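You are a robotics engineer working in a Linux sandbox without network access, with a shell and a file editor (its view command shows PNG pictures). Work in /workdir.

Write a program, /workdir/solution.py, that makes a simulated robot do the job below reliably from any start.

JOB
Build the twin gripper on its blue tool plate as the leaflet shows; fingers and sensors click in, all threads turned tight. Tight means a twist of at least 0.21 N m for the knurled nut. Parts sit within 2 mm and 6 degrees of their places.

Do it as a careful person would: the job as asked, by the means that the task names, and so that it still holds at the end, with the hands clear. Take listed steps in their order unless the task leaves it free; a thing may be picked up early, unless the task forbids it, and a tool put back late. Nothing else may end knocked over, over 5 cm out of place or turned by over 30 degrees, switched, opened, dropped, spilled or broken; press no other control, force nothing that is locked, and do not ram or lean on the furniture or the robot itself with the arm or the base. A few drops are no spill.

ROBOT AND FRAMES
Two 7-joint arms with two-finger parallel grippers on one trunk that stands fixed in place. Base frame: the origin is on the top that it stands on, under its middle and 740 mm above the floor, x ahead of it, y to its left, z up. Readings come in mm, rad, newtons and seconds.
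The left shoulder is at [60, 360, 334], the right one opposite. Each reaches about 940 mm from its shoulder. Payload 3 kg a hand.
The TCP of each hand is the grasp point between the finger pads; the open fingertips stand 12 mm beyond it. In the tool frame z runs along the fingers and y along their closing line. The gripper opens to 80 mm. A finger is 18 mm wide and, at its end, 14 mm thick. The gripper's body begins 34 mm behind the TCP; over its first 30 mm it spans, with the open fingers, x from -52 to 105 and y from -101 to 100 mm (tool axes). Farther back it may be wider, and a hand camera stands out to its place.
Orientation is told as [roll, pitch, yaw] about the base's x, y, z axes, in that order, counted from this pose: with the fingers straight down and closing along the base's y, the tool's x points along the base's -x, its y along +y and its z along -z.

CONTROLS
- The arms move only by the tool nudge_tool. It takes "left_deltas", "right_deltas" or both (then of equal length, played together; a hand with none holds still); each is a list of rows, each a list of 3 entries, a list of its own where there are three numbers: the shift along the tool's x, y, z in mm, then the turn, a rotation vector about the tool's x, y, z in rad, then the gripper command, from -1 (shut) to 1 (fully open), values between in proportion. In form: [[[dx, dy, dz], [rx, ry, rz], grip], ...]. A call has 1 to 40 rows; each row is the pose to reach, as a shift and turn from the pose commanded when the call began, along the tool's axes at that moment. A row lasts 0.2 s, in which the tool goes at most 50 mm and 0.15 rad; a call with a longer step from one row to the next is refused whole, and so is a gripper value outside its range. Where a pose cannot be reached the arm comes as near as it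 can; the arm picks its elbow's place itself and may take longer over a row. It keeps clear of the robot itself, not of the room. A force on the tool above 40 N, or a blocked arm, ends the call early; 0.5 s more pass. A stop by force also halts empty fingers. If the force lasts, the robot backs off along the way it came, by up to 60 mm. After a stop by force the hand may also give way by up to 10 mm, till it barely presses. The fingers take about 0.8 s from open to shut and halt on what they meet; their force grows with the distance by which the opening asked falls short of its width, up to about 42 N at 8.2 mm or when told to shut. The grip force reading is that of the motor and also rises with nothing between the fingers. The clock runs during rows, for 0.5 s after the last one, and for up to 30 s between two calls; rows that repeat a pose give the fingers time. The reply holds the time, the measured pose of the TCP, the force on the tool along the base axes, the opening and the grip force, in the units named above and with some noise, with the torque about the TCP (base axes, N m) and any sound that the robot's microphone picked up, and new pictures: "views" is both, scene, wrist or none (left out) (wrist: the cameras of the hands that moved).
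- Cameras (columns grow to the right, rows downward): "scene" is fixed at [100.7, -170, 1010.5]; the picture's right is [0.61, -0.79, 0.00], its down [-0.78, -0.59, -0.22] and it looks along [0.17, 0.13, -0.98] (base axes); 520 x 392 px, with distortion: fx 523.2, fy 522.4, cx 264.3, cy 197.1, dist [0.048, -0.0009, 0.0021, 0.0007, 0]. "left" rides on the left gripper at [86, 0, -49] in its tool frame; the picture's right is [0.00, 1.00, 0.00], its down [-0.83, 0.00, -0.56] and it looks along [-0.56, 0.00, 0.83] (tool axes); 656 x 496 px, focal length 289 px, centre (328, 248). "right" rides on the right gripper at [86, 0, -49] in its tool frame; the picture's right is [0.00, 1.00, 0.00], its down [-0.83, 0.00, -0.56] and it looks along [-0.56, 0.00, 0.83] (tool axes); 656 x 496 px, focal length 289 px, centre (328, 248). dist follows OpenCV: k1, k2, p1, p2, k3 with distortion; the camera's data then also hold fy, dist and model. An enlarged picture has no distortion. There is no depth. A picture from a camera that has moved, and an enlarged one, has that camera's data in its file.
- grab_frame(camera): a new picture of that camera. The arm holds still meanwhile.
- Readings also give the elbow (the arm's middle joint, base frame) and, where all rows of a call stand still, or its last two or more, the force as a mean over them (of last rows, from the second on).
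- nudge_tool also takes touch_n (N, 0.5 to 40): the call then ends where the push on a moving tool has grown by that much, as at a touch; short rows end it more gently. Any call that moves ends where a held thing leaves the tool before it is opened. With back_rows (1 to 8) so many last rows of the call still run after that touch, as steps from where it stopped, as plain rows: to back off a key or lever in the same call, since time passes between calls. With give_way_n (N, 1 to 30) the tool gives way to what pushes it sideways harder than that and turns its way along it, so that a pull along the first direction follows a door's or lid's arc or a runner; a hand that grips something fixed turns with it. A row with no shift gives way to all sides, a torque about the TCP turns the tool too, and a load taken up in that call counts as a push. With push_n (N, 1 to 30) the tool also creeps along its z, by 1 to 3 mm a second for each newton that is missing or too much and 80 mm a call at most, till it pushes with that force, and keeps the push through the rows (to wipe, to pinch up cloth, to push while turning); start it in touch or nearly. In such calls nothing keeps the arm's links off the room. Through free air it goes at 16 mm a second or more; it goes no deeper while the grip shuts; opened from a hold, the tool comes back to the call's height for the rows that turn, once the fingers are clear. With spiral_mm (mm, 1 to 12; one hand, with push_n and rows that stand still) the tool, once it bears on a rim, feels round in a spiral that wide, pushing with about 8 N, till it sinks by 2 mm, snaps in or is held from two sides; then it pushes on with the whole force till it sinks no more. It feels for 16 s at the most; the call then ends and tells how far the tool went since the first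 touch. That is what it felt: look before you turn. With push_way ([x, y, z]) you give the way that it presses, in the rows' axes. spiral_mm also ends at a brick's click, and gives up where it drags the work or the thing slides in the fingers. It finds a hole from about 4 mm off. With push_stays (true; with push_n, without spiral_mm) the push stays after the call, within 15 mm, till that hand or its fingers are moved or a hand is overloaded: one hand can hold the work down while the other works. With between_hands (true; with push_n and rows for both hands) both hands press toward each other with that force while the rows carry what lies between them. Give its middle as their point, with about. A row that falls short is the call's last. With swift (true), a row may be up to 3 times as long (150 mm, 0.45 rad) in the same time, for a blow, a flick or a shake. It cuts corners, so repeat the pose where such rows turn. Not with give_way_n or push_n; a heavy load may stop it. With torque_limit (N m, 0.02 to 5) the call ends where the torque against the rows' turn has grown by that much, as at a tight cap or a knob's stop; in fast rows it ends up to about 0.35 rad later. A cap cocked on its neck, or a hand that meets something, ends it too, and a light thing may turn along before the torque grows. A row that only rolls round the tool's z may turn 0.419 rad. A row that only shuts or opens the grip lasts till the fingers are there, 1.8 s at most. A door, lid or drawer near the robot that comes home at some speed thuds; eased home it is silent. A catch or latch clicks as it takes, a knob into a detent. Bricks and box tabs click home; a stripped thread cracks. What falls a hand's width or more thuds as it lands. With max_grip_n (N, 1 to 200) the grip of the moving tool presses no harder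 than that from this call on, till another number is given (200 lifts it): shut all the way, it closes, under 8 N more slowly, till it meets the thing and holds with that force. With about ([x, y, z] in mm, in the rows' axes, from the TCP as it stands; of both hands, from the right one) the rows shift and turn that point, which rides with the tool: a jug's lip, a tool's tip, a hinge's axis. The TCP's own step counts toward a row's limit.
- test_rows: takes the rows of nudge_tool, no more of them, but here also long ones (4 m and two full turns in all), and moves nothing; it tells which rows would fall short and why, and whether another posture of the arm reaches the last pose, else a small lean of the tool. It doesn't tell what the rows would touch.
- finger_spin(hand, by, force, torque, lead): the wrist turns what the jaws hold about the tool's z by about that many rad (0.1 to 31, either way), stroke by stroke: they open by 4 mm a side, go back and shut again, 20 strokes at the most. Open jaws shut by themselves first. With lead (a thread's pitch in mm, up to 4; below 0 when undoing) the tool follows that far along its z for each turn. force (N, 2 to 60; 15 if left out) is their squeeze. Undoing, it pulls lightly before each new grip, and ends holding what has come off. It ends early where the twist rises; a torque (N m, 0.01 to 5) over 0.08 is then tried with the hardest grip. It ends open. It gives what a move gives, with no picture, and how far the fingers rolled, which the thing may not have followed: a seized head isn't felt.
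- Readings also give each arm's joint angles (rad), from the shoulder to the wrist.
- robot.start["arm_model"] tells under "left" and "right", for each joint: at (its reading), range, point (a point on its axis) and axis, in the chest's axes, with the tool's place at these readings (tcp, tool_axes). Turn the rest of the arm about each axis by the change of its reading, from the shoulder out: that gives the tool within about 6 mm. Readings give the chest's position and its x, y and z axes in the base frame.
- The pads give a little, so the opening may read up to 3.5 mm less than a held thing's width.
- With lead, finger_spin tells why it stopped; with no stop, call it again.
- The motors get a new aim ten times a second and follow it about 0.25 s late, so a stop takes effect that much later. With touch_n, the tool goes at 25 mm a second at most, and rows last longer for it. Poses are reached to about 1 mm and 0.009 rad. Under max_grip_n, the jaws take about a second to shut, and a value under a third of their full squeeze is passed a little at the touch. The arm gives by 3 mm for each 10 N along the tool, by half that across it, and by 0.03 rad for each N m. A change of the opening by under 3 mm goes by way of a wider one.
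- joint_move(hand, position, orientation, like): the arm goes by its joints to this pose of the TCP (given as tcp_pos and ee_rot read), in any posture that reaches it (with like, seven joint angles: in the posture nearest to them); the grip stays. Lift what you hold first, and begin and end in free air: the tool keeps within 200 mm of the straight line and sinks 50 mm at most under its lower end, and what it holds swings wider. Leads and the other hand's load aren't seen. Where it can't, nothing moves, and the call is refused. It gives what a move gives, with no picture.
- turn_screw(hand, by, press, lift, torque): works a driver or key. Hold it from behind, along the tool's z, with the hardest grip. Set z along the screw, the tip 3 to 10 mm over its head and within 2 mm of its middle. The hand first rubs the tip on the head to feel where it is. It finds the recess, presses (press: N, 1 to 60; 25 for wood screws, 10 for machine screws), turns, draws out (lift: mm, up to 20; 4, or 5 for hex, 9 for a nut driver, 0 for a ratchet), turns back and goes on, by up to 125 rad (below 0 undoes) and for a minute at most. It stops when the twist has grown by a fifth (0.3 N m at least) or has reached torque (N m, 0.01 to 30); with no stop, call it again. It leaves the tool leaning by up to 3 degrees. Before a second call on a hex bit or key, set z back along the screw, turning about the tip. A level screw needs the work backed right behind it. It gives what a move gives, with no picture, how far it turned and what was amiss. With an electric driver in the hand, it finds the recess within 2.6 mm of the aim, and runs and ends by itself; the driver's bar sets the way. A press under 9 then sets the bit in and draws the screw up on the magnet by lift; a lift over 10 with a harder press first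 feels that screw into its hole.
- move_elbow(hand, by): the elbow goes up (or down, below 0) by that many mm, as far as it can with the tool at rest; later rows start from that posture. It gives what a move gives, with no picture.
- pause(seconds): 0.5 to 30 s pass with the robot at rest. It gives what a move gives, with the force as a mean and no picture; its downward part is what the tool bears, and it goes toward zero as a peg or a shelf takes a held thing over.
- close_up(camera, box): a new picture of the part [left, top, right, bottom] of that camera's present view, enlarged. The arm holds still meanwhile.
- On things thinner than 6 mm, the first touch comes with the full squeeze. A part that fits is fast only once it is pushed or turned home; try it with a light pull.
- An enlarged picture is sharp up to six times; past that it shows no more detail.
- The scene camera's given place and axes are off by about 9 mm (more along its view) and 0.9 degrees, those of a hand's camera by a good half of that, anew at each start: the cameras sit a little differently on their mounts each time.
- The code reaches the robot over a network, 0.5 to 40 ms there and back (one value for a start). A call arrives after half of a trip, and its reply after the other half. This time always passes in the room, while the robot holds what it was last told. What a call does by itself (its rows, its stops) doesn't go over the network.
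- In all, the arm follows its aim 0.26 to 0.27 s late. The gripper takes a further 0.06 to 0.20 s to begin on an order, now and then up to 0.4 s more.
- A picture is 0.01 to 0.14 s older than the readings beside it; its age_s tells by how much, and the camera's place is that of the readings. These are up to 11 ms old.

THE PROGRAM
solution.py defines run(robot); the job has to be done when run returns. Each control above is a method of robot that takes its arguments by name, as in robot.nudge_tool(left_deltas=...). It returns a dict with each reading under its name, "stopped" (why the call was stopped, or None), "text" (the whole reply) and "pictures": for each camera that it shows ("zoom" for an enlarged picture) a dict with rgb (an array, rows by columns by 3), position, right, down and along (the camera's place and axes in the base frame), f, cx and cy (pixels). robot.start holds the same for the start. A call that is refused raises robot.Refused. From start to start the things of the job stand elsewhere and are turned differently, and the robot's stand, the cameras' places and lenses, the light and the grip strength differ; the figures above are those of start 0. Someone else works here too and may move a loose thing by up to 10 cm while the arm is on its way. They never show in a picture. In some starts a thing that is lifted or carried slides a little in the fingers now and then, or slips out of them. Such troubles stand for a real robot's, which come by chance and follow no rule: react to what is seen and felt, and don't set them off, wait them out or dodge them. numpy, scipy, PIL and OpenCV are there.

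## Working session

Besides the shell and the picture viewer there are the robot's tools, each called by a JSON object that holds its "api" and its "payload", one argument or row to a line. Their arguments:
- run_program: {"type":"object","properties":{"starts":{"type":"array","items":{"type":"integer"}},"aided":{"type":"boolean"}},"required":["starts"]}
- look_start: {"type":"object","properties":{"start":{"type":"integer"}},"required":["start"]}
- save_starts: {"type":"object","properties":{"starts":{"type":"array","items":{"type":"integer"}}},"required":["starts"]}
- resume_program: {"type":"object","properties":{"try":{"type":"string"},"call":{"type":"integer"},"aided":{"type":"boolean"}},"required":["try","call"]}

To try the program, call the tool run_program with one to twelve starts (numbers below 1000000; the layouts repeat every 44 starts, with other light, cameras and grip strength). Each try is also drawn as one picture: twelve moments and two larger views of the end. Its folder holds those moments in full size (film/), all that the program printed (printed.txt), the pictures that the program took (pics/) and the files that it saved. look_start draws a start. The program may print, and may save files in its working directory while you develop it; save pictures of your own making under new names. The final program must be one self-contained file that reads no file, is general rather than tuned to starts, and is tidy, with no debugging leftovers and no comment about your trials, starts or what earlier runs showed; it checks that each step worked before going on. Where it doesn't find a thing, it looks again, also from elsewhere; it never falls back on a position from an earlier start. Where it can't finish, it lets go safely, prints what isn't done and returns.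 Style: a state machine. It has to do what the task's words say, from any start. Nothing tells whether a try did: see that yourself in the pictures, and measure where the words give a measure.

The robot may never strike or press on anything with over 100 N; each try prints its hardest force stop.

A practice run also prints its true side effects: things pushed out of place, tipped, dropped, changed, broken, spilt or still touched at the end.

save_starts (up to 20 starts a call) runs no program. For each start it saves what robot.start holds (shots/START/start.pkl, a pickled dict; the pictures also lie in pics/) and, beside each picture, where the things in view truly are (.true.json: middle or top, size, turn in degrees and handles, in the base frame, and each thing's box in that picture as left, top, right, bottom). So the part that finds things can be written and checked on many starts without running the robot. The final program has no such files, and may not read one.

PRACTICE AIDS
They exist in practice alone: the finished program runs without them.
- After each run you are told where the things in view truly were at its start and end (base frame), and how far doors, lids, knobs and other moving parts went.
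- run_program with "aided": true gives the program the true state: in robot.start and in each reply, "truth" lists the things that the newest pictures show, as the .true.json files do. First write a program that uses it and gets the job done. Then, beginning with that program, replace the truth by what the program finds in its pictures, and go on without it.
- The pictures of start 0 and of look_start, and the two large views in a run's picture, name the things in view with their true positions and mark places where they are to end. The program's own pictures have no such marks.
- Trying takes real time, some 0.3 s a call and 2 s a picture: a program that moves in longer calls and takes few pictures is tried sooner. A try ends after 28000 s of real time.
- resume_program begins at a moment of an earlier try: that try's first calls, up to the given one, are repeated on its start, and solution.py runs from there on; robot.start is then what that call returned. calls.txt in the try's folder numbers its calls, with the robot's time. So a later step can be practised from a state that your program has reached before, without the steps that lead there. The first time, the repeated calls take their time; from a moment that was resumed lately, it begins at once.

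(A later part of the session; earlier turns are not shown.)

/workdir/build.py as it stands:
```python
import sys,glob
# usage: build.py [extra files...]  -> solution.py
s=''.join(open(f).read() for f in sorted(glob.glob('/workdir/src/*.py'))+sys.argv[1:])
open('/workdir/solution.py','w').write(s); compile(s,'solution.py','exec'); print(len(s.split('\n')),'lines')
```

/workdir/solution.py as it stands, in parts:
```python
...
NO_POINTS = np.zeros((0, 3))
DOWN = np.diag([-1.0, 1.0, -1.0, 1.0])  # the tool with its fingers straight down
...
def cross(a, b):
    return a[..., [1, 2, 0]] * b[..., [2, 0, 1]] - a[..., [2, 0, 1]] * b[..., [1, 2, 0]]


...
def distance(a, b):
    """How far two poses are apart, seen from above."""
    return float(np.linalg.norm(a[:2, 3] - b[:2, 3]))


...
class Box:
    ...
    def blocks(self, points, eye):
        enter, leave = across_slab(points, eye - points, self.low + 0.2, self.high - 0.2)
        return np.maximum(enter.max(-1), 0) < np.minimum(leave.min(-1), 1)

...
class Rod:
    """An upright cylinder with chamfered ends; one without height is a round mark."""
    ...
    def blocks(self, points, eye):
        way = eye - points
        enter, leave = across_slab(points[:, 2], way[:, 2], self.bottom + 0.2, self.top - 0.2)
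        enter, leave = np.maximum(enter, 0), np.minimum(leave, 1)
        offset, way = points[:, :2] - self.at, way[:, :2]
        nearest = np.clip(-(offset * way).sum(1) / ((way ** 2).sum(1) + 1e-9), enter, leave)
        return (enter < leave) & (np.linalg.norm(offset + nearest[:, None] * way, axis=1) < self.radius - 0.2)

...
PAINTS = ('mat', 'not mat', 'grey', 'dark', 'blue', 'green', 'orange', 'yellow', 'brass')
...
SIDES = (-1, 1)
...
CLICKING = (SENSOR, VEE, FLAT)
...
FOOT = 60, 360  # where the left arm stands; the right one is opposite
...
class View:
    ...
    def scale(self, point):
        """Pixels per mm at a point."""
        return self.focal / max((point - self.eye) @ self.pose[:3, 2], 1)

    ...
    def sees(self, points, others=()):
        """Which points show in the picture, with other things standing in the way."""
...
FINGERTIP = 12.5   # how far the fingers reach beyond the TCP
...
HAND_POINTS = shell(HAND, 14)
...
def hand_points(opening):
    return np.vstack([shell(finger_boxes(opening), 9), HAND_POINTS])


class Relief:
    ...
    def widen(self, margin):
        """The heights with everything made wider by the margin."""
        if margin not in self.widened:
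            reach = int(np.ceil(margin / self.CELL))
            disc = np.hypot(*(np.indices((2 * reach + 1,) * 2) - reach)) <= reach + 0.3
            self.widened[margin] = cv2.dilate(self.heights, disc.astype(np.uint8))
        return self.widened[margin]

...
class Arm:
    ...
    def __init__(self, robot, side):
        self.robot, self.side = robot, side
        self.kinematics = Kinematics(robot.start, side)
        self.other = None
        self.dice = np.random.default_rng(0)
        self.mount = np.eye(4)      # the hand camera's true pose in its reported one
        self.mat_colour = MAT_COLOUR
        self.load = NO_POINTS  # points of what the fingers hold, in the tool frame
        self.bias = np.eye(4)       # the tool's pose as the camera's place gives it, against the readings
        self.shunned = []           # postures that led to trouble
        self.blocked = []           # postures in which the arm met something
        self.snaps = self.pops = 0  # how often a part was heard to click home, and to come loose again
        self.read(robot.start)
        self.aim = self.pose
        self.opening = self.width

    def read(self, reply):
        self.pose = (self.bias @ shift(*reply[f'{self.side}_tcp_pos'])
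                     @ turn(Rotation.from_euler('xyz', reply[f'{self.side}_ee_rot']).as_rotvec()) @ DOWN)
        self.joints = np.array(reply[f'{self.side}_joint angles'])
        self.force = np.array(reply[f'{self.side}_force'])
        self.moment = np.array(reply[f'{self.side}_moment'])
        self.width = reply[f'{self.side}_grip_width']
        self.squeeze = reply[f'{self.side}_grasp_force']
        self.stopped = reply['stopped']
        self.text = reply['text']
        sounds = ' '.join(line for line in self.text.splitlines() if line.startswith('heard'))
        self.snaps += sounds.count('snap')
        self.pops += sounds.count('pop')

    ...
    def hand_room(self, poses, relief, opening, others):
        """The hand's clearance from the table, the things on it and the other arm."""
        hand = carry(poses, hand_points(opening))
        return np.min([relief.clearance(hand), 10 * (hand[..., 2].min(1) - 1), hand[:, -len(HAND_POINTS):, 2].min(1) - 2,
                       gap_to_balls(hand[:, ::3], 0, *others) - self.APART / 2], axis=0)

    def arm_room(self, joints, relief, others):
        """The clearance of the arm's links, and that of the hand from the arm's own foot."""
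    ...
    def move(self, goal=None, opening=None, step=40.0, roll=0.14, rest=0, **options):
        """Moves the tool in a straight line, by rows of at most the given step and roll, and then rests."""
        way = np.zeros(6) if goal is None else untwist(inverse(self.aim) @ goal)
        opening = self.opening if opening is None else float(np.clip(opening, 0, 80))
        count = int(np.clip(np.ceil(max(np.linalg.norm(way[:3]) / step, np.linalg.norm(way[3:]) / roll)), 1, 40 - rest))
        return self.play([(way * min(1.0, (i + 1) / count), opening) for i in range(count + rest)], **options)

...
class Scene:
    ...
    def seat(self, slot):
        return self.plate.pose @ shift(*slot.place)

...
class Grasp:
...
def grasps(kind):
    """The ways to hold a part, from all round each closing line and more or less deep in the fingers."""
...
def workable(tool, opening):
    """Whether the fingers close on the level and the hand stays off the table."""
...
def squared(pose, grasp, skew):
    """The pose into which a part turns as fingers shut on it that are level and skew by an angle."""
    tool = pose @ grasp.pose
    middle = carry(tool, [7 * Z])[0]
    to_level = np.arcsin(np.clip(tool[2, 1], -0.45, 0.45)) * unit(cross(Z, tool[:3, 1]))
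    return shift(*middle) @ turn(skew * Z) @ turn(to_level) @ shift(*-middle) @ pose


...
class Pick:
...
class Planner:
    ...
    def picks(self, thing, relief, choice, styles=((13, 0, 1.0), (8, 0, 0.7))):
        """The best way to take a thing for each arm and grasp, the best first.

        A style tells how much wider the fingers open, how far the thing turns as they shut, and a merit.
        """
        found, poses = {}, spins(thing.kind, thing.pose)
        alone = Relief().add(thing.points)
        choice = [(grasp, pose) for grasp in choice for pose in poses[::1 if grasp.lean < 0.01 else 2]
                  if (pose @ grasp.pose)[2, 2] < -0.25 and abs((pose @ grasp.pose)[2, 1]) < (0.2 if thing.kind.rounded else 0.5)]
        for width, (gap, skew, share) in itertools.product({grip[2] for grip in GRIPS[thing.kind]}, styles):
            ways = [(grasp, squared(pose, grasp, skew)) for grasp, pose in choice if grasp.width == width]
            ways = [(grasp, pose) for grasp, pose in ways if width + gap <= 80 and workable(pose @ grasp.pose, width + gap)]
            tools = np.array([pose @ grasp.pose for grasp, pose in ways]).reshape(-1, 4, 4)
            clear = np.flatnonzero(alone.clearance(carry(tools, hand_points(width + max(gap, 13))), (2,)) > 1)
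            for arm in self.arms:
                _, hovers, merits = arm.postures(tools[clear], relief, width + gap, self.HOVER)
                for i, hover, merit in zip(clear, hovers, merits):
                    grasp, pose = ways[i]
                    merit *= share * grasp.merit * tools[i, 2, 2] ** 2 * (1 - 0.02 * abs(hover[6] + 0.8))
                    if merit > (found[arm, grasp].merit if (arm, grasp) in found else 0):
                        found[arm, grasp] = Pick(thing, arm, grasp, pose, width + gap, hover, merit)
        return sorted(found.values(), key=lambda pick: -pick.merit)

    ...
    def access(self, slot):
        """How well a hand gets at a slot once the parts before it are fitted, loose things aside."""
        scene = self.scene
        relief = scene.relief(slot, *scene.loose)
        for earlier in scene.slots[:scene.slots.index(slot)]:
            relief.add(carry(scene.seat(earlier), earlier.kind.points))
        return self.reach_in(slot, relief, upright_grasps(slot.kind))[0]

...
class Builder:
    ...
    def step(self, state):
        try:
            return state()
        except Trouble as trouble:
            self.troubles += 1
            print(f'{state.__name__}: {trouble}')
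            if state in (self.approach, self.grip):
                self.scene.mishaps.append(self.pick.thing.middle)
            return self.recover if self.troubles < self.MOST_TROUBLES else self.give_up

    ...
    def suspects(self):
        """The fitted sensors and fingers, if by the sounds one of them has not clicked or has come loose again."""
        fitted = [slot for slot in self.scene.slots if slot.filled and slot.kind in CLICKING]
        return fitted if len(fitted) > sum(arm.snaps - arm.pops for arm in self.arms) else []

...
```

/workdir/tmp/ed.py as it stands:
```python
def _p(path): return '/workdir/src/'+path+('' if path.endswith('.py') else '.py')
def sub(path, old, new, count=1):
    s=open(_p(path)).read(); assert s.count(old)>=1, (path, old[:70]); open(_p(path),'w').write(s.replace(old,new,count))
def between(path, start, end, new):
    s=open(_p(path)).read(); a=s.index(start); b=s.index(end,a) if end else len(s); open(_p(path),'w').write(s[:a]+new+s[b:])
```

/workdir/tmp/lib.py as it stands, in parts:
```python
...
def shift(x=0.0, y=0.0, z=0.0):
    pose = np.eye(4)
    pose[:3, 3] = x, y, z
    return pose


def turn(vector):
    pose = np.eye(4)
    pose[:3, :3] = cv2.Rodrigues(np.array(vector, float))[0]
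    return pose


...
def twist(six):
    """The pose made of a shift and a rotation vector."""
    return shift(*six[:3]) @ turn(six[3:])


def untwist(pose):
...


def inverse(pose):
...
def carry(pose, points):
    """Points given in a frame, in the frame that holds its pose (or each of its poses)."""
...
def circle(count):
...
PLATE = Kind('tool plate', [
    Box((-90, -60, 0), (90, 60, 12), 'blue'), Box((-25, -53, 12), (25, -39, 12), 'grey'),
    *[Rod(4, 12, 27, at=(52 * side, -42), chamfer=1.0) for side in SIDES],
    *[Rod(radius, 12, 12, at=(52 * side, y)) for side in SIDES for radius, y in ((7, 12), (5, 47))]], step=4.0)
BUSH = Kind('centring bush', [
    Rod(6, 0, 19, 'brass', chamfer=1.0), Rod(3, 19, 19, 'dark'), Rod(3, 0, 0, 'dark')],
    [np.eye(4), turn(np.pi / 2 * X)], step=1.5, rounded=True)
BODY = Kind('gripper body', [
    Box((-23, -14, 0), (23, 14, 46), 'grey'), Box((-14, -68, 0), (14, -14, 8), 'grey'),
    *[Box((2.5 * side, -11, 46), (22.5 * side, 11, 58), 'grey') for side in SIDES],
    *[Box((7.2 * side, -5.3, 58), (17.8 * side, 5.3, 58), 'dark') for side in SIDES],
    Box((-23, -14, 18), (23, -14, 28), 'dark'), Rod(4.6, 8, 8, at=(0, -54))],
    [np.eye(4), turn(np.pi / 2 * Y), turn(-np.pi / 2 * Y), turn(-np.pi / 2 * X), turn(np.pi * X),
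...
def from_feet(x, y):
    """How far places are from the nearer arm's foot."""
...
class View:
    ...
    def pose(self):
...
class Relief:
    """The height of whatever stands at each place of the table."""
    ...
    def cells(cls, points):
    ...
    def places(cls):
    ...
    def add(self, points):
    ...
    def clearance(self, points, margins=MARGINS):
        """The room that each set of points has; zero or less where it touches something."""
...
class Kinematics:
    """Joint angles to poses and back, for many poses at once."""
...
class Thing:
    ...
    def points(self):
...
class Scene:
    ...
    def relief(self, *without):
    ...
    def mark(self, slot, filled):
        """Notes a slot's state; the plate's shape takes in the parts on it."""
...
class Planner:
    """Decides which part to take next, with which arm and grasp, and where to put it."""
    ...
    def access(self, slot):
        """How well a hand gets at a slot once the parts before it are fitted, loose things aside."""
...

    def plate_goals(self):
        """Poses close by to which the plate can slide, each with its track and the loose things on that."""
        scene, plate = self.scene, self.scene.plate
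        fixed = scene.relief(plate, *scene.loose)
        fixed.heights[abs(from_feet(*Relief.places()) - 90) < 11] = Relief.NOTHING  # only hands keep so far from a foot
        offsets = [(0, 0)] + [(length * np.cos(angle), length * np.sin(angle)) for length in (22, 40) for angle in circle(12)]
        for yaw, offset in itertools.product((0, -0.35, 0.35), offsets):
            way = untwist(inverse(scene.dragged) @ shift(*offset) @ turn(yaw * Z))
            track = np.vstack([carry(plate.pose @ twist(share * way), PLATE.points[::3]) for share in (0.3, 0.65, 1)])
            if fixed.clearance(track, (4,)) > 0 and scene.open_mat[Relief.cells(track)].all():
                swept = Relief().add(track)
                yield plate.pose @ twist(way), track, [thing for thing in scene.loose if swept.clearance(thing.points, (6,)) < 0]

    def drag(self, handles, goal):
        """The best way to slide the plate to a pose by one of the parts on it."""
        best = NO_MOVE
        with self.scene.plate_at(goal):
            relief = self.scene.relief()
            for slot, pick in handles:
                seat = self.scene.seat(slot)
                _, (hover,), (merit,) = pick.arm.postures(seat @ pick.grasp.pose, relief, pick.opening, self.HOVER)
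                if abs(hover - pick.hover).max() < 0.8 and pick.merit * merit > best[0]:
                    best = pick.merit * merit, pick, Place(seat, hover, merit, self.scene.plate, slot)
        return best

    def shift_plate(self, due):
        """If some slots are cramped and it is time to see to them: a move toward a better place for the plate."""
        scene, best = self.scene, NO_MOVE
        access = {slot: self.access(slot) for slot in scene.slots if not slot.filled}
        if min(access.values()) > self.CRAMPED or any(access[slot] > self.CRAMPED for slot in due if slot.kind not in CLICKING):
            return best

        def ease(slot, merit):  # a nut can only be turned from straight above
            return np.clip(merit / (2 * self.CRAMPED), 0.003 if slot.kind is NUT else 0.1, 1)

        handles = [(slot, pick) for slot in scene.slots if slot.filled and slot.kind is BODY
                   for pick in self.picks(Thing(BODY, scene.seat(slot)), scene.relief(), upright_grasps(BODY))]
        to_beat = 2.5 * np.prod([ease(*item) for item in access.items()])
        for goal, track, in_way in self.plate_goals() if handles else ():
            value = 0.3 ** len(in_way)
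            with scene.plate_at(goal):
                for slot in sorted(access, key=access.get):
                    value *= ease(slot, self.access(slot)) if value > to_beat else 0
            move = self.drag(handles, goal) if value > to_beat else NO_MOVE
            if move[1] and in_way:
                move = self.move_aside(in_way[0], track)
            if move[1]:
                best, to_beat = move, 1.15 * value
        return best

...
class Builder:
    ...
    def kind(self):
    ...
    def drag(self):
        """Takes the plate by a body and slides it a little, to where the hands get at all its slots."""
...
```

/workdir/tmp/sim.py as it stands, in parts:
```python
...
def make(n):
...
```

```bash
cd /workdir/tmp && cat > e72.py <<'E'
from ed import *
between('h_plan','    def plate_goals','    def drag(self','''    def plate_goals(self):
        """Poses close by to which the plate can slide, each with its track, the loose things on that, and a merit."""
        scene, plate = self.scene, self.scene.plate
        fixed = scene.relief(plate, *scene.loose)
        fixed.heights[abs(from_feet(*Relief.places()) - 90) < 11] = Relief.NOTHING  # only hands keep so far from a foot
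        offsets = [(0, 0)] + list(itertools.product((22, 40, 70, 100), circle(12)))
        for (length, angle), yaw in itertools.product(offsets, (0, -0.35, 0.35)):
            way = untwist(inverse(scene.dragged) @ shift(length * np.cos(angle), length * np.sin(angle)) @ turn(yaw * Z))
            track = np.vstack([carry(plate.pose @ twist(share * way), PLATE.points[::3]) for share in (0.3, 0.65, 1)])
            if fixed.clearance(track, (4,)) > 0 and scene.open_mat[Relief.cells(track)].all():
                swept = Relief().add(track)
                in_way = [thing for thing in scene.loose if swept.clearance(thing.points, (6,)) < 0]
                yield plate.pose @ twist(way), track, in_way, 0.3 ** len(in_way) * (1.0 if length < 45 else 0.05)

''')
sub('h_plan','''        for goal, track, in_way in self.plate_goals() if handles else ():
            value = 0.3 ** len(in_way)
''','''        for goal, track, in_way, value in self.plate_goals() if handles else ():
''')
E
python e72.py; export OMP_NUM_THREADS=1; (timeout 500 python sim.py /workdir/runs/036_start397/scene.pkl /workdir/runs/036_start430/scene.pkl > s1.txt 2>&1 &); timeout 500 python sim.py /workdir/runs/037_start453/scene.pkl x 2>&1 | head -1; cat s1.txt
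```

```text
/workdir/runs/037_start453/scene.pkl 108s/32s/6s lbus:58/42|21 rbus>setL15:69/100|322 lbusL15:37/39|222 lbod:97/50|11 lvee>stand:82/91|21 DRAG[100.   3.] lbod:57/84|12 lnut:98/36s60|11 lnut:63/40s60|12 lsen:99/55|11 lsen:74/18|12 lvee:91/91|21 rveeL30:59/50|211 rfla>standL37:58/45|11 lfla:72/45|122 rfla>standL37:32/100|211 lfla:74/32|122
```

```bash
cd /workdir/tmp && export OMP_NUM_THREADS=1; cat > sim3.py <<'E'
# only up to the plate shift decision: which layouts drag, and how far
from sim import *
lay={}
for p in sorted(glob.glob('/workdir/runs/0[23]*_start*/scene.pkl')): lay[int(p.split('start')[-1].split('/')[0])%44]=p
for k in sorted(lay)[int(sys.argv[1])::2]:
    arms,S=make(lay[k]); P=Planner(S,arms); t0=time.time()
    for a in arms: a.joints=Kinematics.PARKED.copy()
    for sl in S.slots[:4]: sl.filled=True
    S.mark(S.slots[0],True); S.loose=[t for t in S.loose if t.kind not in (BUSH,BODY)]
    acc=lambda: [round(P.access(s)*100) for s in S.slots]
    a0=acc()
    if min(a0[4:])>12 and min(a0)>12: continue
    m,pick,place=P.shift_plate([S.slots[6]]); out=''
    if pick and place.slot and place.slot.filled:
        g=place.pose@shift(*-np.array(place.slot.place)); out=f'DRAG{(g-S.plate.pose)[:2,3].round()} {np.degrees(untwist(inverse(S.plate.pose)@g)[5]):.0f}'; S.plate.pose=g; out+=str(acc())
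    elif pick: out='aside '+pick.thing.kind.name
    print(k,S.plate.pose[:2,3].round(),a0,out,f'{time.time()-t0:.0f}s',flush=True)
E
sleep 60; cat s1.txt; pkill -f "sim.py" ; (timeout 450 python sim3.py 0 > s1.txt 2>&1 &) ; timeout 450 python sim3.py 1 > s2.txt 2>&1; sleep 20; cat s1.txt s2.txt | sort -n
```

```text
0 [330. -79.] [0, 0, 13, 0, 36, 36, 63, 63, 91, 91, 45, 32]  5s
1 [219. -59.] [0, 0, 11, 0, 36, 0, 57, 0, 91, 0, 32, 0] DRAG[39.  9.] 20[0, 0, 13, 10, 36, 18, 63, 63, 91, 40, 32, 0] 52s
2 [370. -53.] [0, 0, 0, 0, 36, 0, 63, 36, 91, 91, 32, 45] DRAG[-12.  19.] 0[0, 0, 0, 0, 36, 28, 63, 63, 91, 91, 45, 45] 6s
3 [ 242. -192.] [0, 0, 11, 0, 36, 36, 0, 9, 38, 57, 0, 28] DRAG[39.  7.] 0[0, 0, 13, 0, 36, 36, 45, 45, 60, 91, 32, 32] 17s
4 [ 285. -231.] [0, 0, 13, 11, 36, 0, 63, 63, 91, 91, 32, 45] DRAG[20. -9.] 20[0, 0, 0, 11, 36, 29, 63, 63, 91, 91, 32, 32] 10s
5 [425. -67.] [0, 0, 13, 11, 36, 29, 63, 63, 91, 91, 45, 32]  2s
6 [ 309. -110.] [0, 0, 0, 0, 36, 36, 63, 63, 91, 91, 32, 32]  2s
7 [229. 141.] [0, 0, 0, 0, 5, 36, 0, 63, 0, 91, 0, 32] DRAG[ 38. -13.] 0[0, 0, 0, 13, 33, 36, 63, 61, 57, 91, 32, 32] 20s
8 [336. -66.] [0, 0, 13, 13, 36, 36, 63, 63, 91, 91, 45, 45]  2s
9 [426.  96.] [0, 0, 13, 0, 36, 36, 63, 63, 91, 91, 45, 45]  2s
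10 [206. -38.] [0, 0, 0, 0, 29, 36, 11, 63, 36, 91, 28, 32]  3s
11 [349. -43.] [0, 0, 13, 0, 36, 36, 63, 63, 91, 91, 45, 32]  2s
12 [347. -24.] [0, 0, 13, 11, 36, 36, 63, 63, 91, 91, 32, 45]  2s
13 [ 139. -183.] [0, 0, 0, 0, 29, 0, 63, 0, 82, 0, 32, 0] aside vee finger 30s
14 [352. -53.] [0, 0, 0, 13, 36, 36, 63, 63, 91, 91, 32, 32]  2s
15 [309.  22.] [0, 0, 11, 11, 36, 36, 63, 63, 91, 91, 45, 32]  2s
16 [ 302. -120.] [0, 0, 11, 11, 36, 36, 44, 46, 91, 91, 45, 32]  3s
17 [370. -64.] [0, 0, 0, 0, 36, 36, 63, 63, 91, 91, 45, 32]  2s
18 [325. -43.] [0, 0, 13, 0, 36, 36, 63, 63, 91, 91, 45, 32]  2s
19 [ 384. -492.] [0, 0, 0, 5, 36, 33, 34, 0, 78, 34, 35, 0] DRAG[20. 10.] -20[0, 0, 0, 10, 36, 36, 22, 23, 70, 69, 24, 25] 15s
20 [ 291. -106.] [0, 0, 11, 0, 36, 36, 63, 63, 91, 91, 45, 32]  2s
21 [251. -93.] [0, 0, 13, 0, 36, 36, 63, 63, 91, 91, 45, 32]  2s
22 [313.  80.] [0, 0, 11, 0, 36, 36, 63, 63, 91, 91, 32, 32]  2s
23 [ 306. -113.] [0, 0, 0, 0, 36, 36, 63, 63, 91, 91, 32, 45]  2s
24 [300. -47.] [0, 0, 0, 0, 36, 36, 36, 63, 91, 91, 32, 32]  2s
25 [361. -41.] [0, 0, 11, 13, 36, 36, 63, 61, 91, 91, 32, 45]  2s
26 [383. -83.] [0, 0, 13, 0, 36, 36, 36, 62, 91, 91, 32, 32]  2s
27 [226. -95.] [0, 0, 0, 0, 4, 36, 0, 63, 0, 91, 14, 32] DRAG[ 34. -21.] -20[0, 0, 0, 0, 29, 36, 63, 63, 16, 91, 32, 32] 45s
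28 [325. -92.] [0, 0, 0, 11, 36, 36, 63, 63, 91, 91, 32, 45]  2s
29 [253.  -5.] [0, 0, 0, 0, 36, 36, 63, 52, 91, 91, 32, 32]  2s
30 [211. -41.] [0, 0, 13, 0, 36, 36, 45, 51, 91, 81, 45, 32]  2s
31 [240. -38.] [0, 0, 11, 0, 28, 36, 36, 63, 60, 91, 45, 32]  2s
32 [ 253. -137.] [0, 0, 11, 11, 36, 36, 47, 49, 91, 82, 32, 28]  3s
33 [340. -98.] [0, 0, 13, 13, 36, 36, 58, 38, 91, 91, 32, 32]  2s
34 [227. -37.] [0, 0, 13, 0, 36, 0, 63, 40, 91, 0, 32, 0] DRAG[36. 17.] 20[0, 0, 0, 13, 36, 23, 63, 63, 91, 84, 45, 32] 46s
35 [385. -86.] [0, 0, 0, 0, 36, 36, 63, 55, 91, 91, 45, 32]  2s
36 [347. -74.] [0, 0, 0, 0, 0, 36, 0, 53, 91, 91, 32, 32] DRAG[-22.  -1.] -0[0, 0, 13, 13, 32, 36, 63, 50, 91, 91, 45, 45] 6s
37 [403. -64.] [0, 0, 0, 0, 36, 36, 63, 63, 91, 91, 32, 32]  1s
38 [239. -34.] [0, 0, 13, 11, 31, 36, 32, 63, 59, 91, 32, 45]  2s
39 [210. -49.] [0, 0, 0, 13, 30, 33, 63, 63, 91, 91, 45, 32]  2s
40 [ 314. -234.] [0, 0, 13, 0, 36, 36, 63, 63, 91, 91, 45, 45]  2s
41 [ 218. -167.] [0, 0, 0, 11, 36, 36, 29, 0, 84, 28, 45, 28] DRAG[ 20. -10.] 0[0, 0, 11, 0, 36, 36, 45, 37, 84, 75, 45, 45] 15s
42 [327.  10.] [0, 0, 13, 0, 36, 36, 63, 63, 91, 91, 32, 32]  2s
43 [ 235. -211.] [0, 0, 10, 0, 0, 36, 0, 63, 0, 91, 0, 45] DRAG[40.  4.] -20[0, 0, 0, 13, 18, 36, 63, 63, 57, 91, 32, 32] 15s
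```

```bash
cd /workdir; python build.py; awk 'length>120 {print FILENAME": "FNR": "length}' src/*.py | tr '\n' ' '; echo; python - <<'E'
import ast,re,collections
s=open('/workdir/solution.py').read()
t=ast.parse(s)
names=set()
for n in ast.walk(t):
    if isinstance(n,(ast.FunctionDef,ast.ClassDef)): names.add(n.name)
    if isinstance(n,ast.Name) and isinstance(n.ctx,ast.Store): names.add(n.id)
    if isinstance(n,ast.Attribute) and isinstance(n.ctx,ast.Store): names.add(n.attr)
    if isinstance(n,ast.arg): names.add(n.arg)
print([n for n in sorted(names) if len(re.findall(r'\b'+n+r'\b',s))<2])
# unused locals
for f in ast.walk(t):
    if isinstance(f,ast.FunctionDef):
        st={n.id for n in ast.walk(f) if isinstance(n,ast.Name) and isinstance(n.ctx,ast.Store)}|{a.arg for a in f.args.args}
        ld={n.id for n in ast.walk(f) if isinstance(n,ast.Name) and isinstance(n.ctx,ast.Load)}
        u=st-ld-{'_','self','cls'}
        if u: print(f.name,u)
E
python -m pyflakes solution.py 2>&1 | head; head -5 runs/037_start450/calls.txt | cut -c1-200; awk 'length>120' src/*.py | wc -l
```

```text
2493 lines
src/c_vision.py: 39: 124 src/c_vision.py: 149: 132 src/c_vision.py: 155: 125 src/d_space.py: 118: 122 src/d_space.py: 158: 124 src/e_arm.py: 53: 121 src/e_arm.py: 85: 124 src/e_arm.py: 94: 122 src/e_arm.py: 99: 125 src/g_scene.py: 33: 122 src/g_scene.py: 154: 121 src/g_scene.py: 234: 123 src/g_scene.py: 246: 121 src/g_scene.py: 283: 125 src/g_scene.py: 288: 123 src/h_plan.py: 38: 130 src/h_plan.py: 144: 129 src/h_plan.py: 147: 124 src/h_plan.py: 205: 128 src/h_plan.py: 236: 123 src/h_plan.py: 250: 121 src/h_plan.py: 336: 121 src/h_plan.py: 359: 128 src/h_plan.py: 392: 131 src/h_plan.py: 401: 121 src/h_plan.py: 406: 126 src/h_plan.py: 410: 124 src/i_build.py: 211: 121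 src/i_build.py: 298: 122 src/i_build.py: 443: 121 
['__str__', 'moment']
outline {'eye', 'step'}
python3.13: No module named pyflakes
1 1.2 s nudge_tool
2 2.6 s nudge_tool
3 4.8 s joint_move
4 6.7 s joint_move
5 8.2 s joint_move
30
```

```bash
cd /workdir && awk 'length>120 {print FILENAME":"FNR":"$0}' src/*.py | sed 's/^src\///'
```

```text
c_vision.py:39:    return np.any([Rod(60, -10, 400, at=(FOOT[0], side * FOOT[1])).blocks(np.array(points), eye) for side in SIDES], axis=0)
c_vision.py:149:        Metal mirrors the ground unless it faces up: bare metal tells nothing then, and brass may look dark, above all on the plate.
c_vision.py:155:        darkened = ((paints == PAINTS.index('brass')) & ~facing_up) * (1.0 if carry(pose, [kind.middle])[0, 2] > 11 else 0.6)
d_space.py:118:        self.screws[:, :3] = np.swapaxes(cross(axes[:, None], np.stack([np.vstack([X, Y, Z, -p]) for p in points])), 1, 2)
d_space.py:158:        seeds = np.tile([0, 0.3, swivel, 2.8, flip, 0.1, 0] if flip else [0, 0.2, swivel, 2.2, 0, 0.75, 0], (len(poses), 1))
e_arm.py:53:        return np.min([relief.clearance(hand), 10 * (hand[..., 2].min(1) - 1), hand[:, -len(HAND_POINTS):, 2].min(1) - 2,
e_arm.py:85:                room = np.min([hand_room[todo], self.arm_room(low, relief, others), self.arm_room(high, relief, others)], 0)
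e_arm.py:94:        """One for each posture, but less where it is like one that led to trouble: wholly, in the hand, or in the arm."""
e_arm.py:99:            liking *= np.select([off.max(1) < 0.25, hand_off.max((1, 2)) < 1, off[:, :5].max(1) < 0.2], [0.3, 0.4, 0.7], 1.0)
g_scene.py:33:    ANY_WAY = (3, 3, 5, 0.15, 0.15, 0.15), (5, 3, 2, 1.2, 1)  # the freedom and the reaches of a fit that may lift and tip
g_scene.py:154:        """Looks for the missing parts in their slots, plainly on the table, then in any pose; returns the loose ones."""
g_scene.py:234:            near = [view for view in views if view.scale(thing.middle) > 0.7 and view.sees(corners, others).mean() > share]
g_scene.py:246:            refound = sum(np.linalg.norm(thing.middle - place) < 8 for place in self.missed)  # so it is just hard to see
g_scene.py:283:            cells = ndimage.binary_fill_holes((mat < 0.15) & on_table & (x > 150)) & (known.widen(margin)[volume.window] < 0)
g_scene.py:288:            return Relief.CELL * np.take([0] + [max(patches[box].shape) for box in ndimage.find_objects(patches)], patches)
h_plan.py:38:        for sign, angle, (back, share) in itertools.product((1,) if kind.rounded and axis is X else SIDES, circle(count), depths):
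h_plan.py:144:                  if (pose @ grasp.pose)[2, 2] < -0.25 and abs((pose @ grasp.pose)[2, 1]) < (0.2 if thing.kind.rounded else 0.5)]
h_plan.py:147:            ways = [(grasp, pose) for grasp, pose in ways if width + gap <= 80 and workable(pose @ grasp.pose, width + gap)]
h_plan.py:205:        return [(merit, posture, yaw, length) for merit, posture, (yaw, _, length), camera in zip(merits, joints, ways, cameras)
h_plan.py:236:                choices += [([hole @ turn(side * np.pi / 2 * Z) for hole in holes], stand, 1.0) for side in SIDES if holes]
h_plan.py:250:            choice = [grasp for grasp in grasps(thing.kind) if grasp.lean <= lean and round(grasp.lean / 0.131) % 2 == 0]
h_plan.py:336:            way = untwist(inverse(scene.dragged) @ shift(length * np.cos(angle), length * np.sin(angle)) @ turn(yaw * Z))
h_plan.py:359:        if min(access.values()) > self.CRAMPED or any(access[slot] > self.CRAMPED for slot in due if slot.kind not in CLICKING):
h_plan.py:392:        needed = np.vstack([*carry(poses @ pick.grasp.pose, hand_points(pick.opening)), carry(place.pose, pick.thing.kind.points)])
h_plan.py:401:        """Ways to set the shut fingertips on top of a thing, with the hand leaning sideways as given; the best first."""
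h_plan.py:406:                          @ shift(9 * np.sign(tilt), -8 * np.sign(lean), -FINGERTIP) for top, yaw, tilt, lean, aside in ways])
h_plan.py:410:            picks += [Pick(thing, arm, Grasp(inverse(thing.pose) @ tool, 0, 1.0), thing.pose, 0, hover, -tool[2, 2] * merit)
i_build.py:211:            arm.move(shift(np.clip(x, 430, 520), np.clip(y, -620, 620), max(z, 340) if x > 520 else z) @ DOWN, opening=0)
i_build.py:298:        slot = min(self.suspects(), key=lambda slot: (slot.doubts, -slot.step, distance(scene.seat(slot), self.arm.pose)))
i_build.py:443:        low = height < self.SEATED * (2 if clicking or self.stops else 1)  # a click or a twist tells more than a picture
```

```bash
cd /workdir/tmp && cat > e73.py <<'E'
from ed import *
sub('c_vision','''    return np.any([Rod(60, -10, 400, at=(FOOT[0], side * FOOT[1])).blocks(np.array(points), eye) for side in SIDES], axis=0)
''','''    feet = [Rod(60, -10, 400, at=(FOOT[0], side * FOOT[1])) for side in SIDES]
    return np.any([foot.blocks(np.array(points), eye) for foot in feet], axis=0)
''')
sub('c_vision','''        Metal mirrors the ground unless it faces up: bare metal tells nothing then, and brass may look dark, above all on the plate.
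''','''        Metal mirrors the ground unless it faces up: bare metal tells nothing then, and brass may look dark,
        above all on the plate.
''')
sub('c_vision','''        darkened = ((paints == PAINTS.index('brass')) & ~facing_up) * (1.0 if carry(pose, [kind.middle])[0, 2] > 11 else 0.6)
''','''        off_mat = carry(pose, [kind.middle])[0, 2] > 11
        darkened = ((paints == PAINTS.index('brass')) & ~facing_up) * (1.0 if off_mat else 0.6)
''')
sub('d_space','''        self.screws[:, :3] = np.swapaxes(cross(axes[:, None], np.stack([np.vstack([X, Y, Z, -p]) for p in points])), 1, 2)
''','''        levers = np.stack([np.vstack([X, Y, Z, -point]) for point in points])
        self.screws[:, :3] = np.swapaxes(cross(axes[:, None], levers), 1, 2)
''')
sub('d_space','''        seeds = np.tile([0, 0.3, swivel, 2.8, flip, 0.1, 0] if flip else [0, 0.2, swivel, 2.2, 0, 0.75, 0], (len(poses), 1))
''','''        seed = [0, 0.3, swivel, 2.8, flip, 0.1, 0] if flip else [0, 0.2, swivel, 2.2, 0, 0.75, 0]
        seeds = np.tile(seed, (len(poses), 1))
''')
sub('e_arm','''        return np.min([relief.clearance(hand), 10 * (hand[..., 2].min(1) - 1), hand[:, -len(HAND_POINTS):, 2].min(1) - 2,
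''','''        lowest, lowest_but_fingers = hand[..., 2].min(1), hand[:, -len(HAND_POINTS):, 2].min(1)
        return np.min([relief.clearance(hand), 10 * (lowest - 1), lowest_but_fingers - 2,
''')
sub('e_arm','''                room = np.min([hand_room[todo], self.arm_room(low, relief, others), self.arm_room(high, relief, others)], 0)
''','''                room = np.min([hand_room[todo], *(self.arm_room(joints, relief, others) for joints in (low, high))], 0)
''')
sub('e_arm','''"""One for each posture, but less where it is like one that led to trouble: wholly, in the hand, or in the arm."""''','''"""One for each posture, but less where it is like one that led to trouble: wholly, in hand, or in arm."""''')
sub('e_arm','''            liking *= np.select([off.max(1) < 0.25, hand_off.max((1, 2)) < 1, off[:, :5].max(1) < 0.2], [0.3, 0.4, 0.7], 1.0)
''','''            alike = [off.max(1) < 0.25, hand_off.max((1, 2)) < 1, off[:, :5].max(1) < 0.2]
            liking *= np.select(alike, [0.3, 0.4, 0.7], 1.0)
''')
sub('e_arm','''        self.moment = np.array(reply[f'{self.side}_moment'])
''','')
sub('e_arm','''        self.load = NO_POINTS  # points''','''        self.load = NO_POINTS       # points''')
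sub('g_scene','''# the freedom and the reaches of a fit that may lift and tip''','''# freedom and reaches of a fit that may lift and tip''')
sub('g_scene','''"""Looks for the missing parts in their slots, plainly on the table, then in any pose; returns the loose ones."""''','''"""Looks for the missing parts in their slots, flat on the table, then in any pose; returns the loose ones."""''')
sub('g_scene','''            near = [view for view in views if view.scale(thing.middle) > 0.7 and view.sees(corners, others).mean() > share]
''','''            near = [view for view in views
                    if view.scale(thing.middle) > 0.7 and view.sees(corners, others).mean() > share]
''')
sub('g_scene','''# so it is just hard to see''','''# so just hard to see''')
sub('g_scene','''            cells = ndimage.binary_fill_holes((mat < 0.15) & on_table & (x > 150)) & (known.widen(margin)[volume.window] < 0)
''','''            cells = ndimage.binary_fill_holes((mat < 0.15) & on_table & (x > 150))
            cells &= known.widen(margin)[volume.window] < 0
''')
sub('g_scene','''            return Relief.CELL * np.take([0] + [max(patches[box].shape) for box in ndimage.find_objects(patches)], patches)
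''','''            spans = [max(patches[box].shape) for box in ndimage.find_objects(patches)]
            return Relief.CELL * np.take([0] + spans, patches)
''')
sub('h_plan','''        for sign, angle, (back, share) in itertools.product((1,) if kind.rounded and axis is X else SIDES, circle(count), depths):
''','''        signs = (1,) if kind.rounded and axis is X else SIDES
        for sign, angle, (back, share) in itertools.product(signs, circle(count), depths):
''')
sub('h_plan','''        alone = Relief().add(thing.points)
''','''        alone, slope = Relief().add(thing.points), 0.2 if thing.kind.rounded else 0.5
''')
sub('h_plan','''< (0.2 if thing.kind.rounded else 0.5)]''','''< slope]''')
sub('h_plan','''            ways = [(grasp, squared(pose, grasp, skew)) for grasp, pose in choice if grasp.width == width]
            ways = [(grasp, pose) for grasp, pose in ways if width + gap <= 80 and workable(pose @ grasp.pose, width + gap)]
''','''            ways = [(grasp, squared(pose, grasp, skew)) for grasp, pose in choice if grasp.width == width <= 80 - gap]
            ways = [(grasp, pose) for grasp, pose in ways if workable(pose @ grasp.pose, width + gap)]
''')
sub('h_plan','''        return [(merit, posture, yaw, length) for merit, posture, (yaw, _, length), camera in zip(merits, joints, ways, cameras)
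''','''        return [(merit, posture, yaw, length)
                for merit, posture, (yaw, _, length), camera in zip(merits, joints, ways, cameras)
''')
sub('h_plan','''                choices += [([hole @ turn(side * np.pi / 2 * Z) for hole in holes], stand, 1.0) for side in SIDES if holes]
''','''                choices += [([hole @ turn(side * np.pi / 2 * Z) for hole in holes], stand, 1.0)
                            for side in SIDES if holes]
''')
sub('h_plan','''            choice = [grasp for grasp in grasps(thing.kind) if grasp.lean <= lean and round(grasp.lean / 0.131) % 2 == 0]
''','''            choice = [grasp for grasp in grasps(thing.kind)
                      if grasp.lean <= lean and round(grasp.lean / 0.131) % 2 == 0]  # every other one is enough
''')
sub('h_plan','''            way = untwist(inverse(scene.dragged) @ shift(length * np.cos(angle), length * np.sin(angle)) @ turn(yaw * Z))
''','''            from_home = shift(length * np.cos(angle), length * np.sin(angle)) @ turn(yaw * Z)
            way = untwist(inverse(scene.dragged) @ from_home)
''')
sub('h_plan','''        if min(access.values()) > self.CRAMPED or any(access[slot] > self.CRAMPED for slot in due if slot.kind not in CLICKING):
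''','''        can_wait = any(access[slot] > self.CRAMPED for slot in due if slot.kind not in CLICKING)
        if can_wait or min(access.values()) > self.CRAMPED:
''')
sub('h_plan','''        needed = np.vstack([*carry(poses @ pick.grasp.pose, hand_points(pick.opening)), carry(place.pose, pick.thing.kind.points)])
''','''        hands = carry(poses @ pick.grasp.pose, hand_points(pick.opening))
        needed = np.vstack([*hands, carry(place.pose, pick.thing.kind.points)])
''')
sub('h_plan','''"""Ways to set the shut fingertips on top of a thing, with the hand leaning sideways as given; the best first."""''','''"""Ways to set the shut fingertips on a thing, with the hand leaning sideways as given; the best first."""''')
sub('h_plan','''-FINGERTIP) for top, yaw, tilt, lean, aside in ways])''','''-FINGERTIP)
                          for top, yaw, tilt, lean, aside in ways])''')
sub('h_plan','''            picks += [Pick(thing, arm, Grasp(inverse(thing.pose) @ tool, 0, 1.0), thing.pose, 0, hover, -tool[2, 2] * merit)
                      for tool, hover, merit in zip(tools, hovers, merits) if merit > 0]''','''            picks += [Pick(thing, arm, Grasp(inverse(thing.pose) @ tool, 0, 1.0), thing.pose, 0, hover, merit)
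                      for tool, hover, merit in zip(tools, hovers, -tools[:, 2, 2] * merits) if merit > 0]''')
sub('i_build','''            arm.move(shift(np.clip(x, 430, 520), np.clip(y, -620, 620), max(z, 340) if x > 520 else z) @ DOWN, opening=0)
''','''            goal = shift(np.clip(x, 430, 520), np.clip(y, -620, 620), max(z, 340) if x > 520 else z)
            arm.move(goal @ DOWN, opening=0)
''')
sub('i_build','''        scene = self.scene
        slot = min(self.suspects(), key=lambda slot: (slot.doubts, -slot.step, distance(scene.seat(slot), self.arm.pose)))
''','''        scene, hand = self.scene, self.arm.pose
        slot = min(self.suspects(), key=lambda slot: (slot.doubts, -slot.step, distance(scene.seat(slot), hand)))
''')
sub('i_build','''# a click or a twist tells more than a picture''','''# click and twist tell more than a picture''')
sub('i_build','''        except Trouble as trouble:
            self.troubles += 1
            print(f'{state.__name__}: {trouble}')
''','''        except (Trouble, self.arm.robot.Refused, ValueError) as trouble:  # a useless picture can make a fit fail
            self.troubles += 1
            print(f'{state.__name__}: {trouble}')
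            if state in (self.give_up, self.finish):
                return self.finish if state == self.give_up else None
''')
E
python e73.py && cd .. && python build.py && awk 'length>120 {print FILENAME":"FNR}' src/*.py; grep -n "#\|\"\"\"" solution.py | grep -i "run\b\|runs\|start\|layout\|trial\|tried\|seen in\|earlier\|practice\|truth" | cut -c1-150; cd tmp; OMP_NUM_THREADS=1 timeout 400 python sim.py /workdir/runs/037_start450/scene.pkl x 2>&1 | head -1
```

```text
2513 lines
241:        """A shape's edges, less those where it runs flush into another one."""
330:    """Per pixel the clear edge that runs there, as cos and sin of twice its normal's angle."""
925:        """Runs rows of a pose, as six numbers from the present aim, and an opening; tells whether all ran."""
1153:    started: bool = False  # a part is in it, but not known to be home
2414:        """Runs the nut down by a few strokes with a light grip, which slips before it drags the plate."""
/workdir/runs/037_start450/scene.pkl 41s/10s/5s rbus:62/42|21 rbus:61/26|12 lbod:99/84|121 rbod:99/50|222 lnut:100/36s60|121 lnut:74/29s60|12 lsen:100/63|12 lsenL30:26/28|12 lvee:100/91|11 rfla:99/52|221 lfla:37/32|222 rvee:59/17|212
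```

```bash
cd /workdir; ls; wc -l solution.py src/*.py; cat build.py
```

```text
build.py
dev_log.py
dev_record.py
exp24.py
exp25.py
exp27.py
exp30.py
exp_drop.py
exp_nut.py
exp_off.py
exp_pop.py
exp_run.py
exp_set.py
exp_survey.py
mkexp.py
pics
runs
shots
solution.py
src
start0
tmp
  2512 solution.py
    88 src/a_head.py
   229 src/b_shapes.py
   209 src/c_vision.py
   194 src/d_space.py
   274 src/e_arm.py
   147 src/f_search.py
   301 src/g_scene.py
   478 src/h_plan.py
   592 src/i_build.py
  5024 total
import sys,glob
# usage: build.py [extra files...]  -> solution.py
s=''.join(open(f).read() for f in sorted(glob.glob('/workdir/src/*.py'))+sys.argv[1:])
open('/workdir/solution.py','w').write(s); compile(s,'solution.py','exec'); print(len(s.split('\n')),'lines')
```

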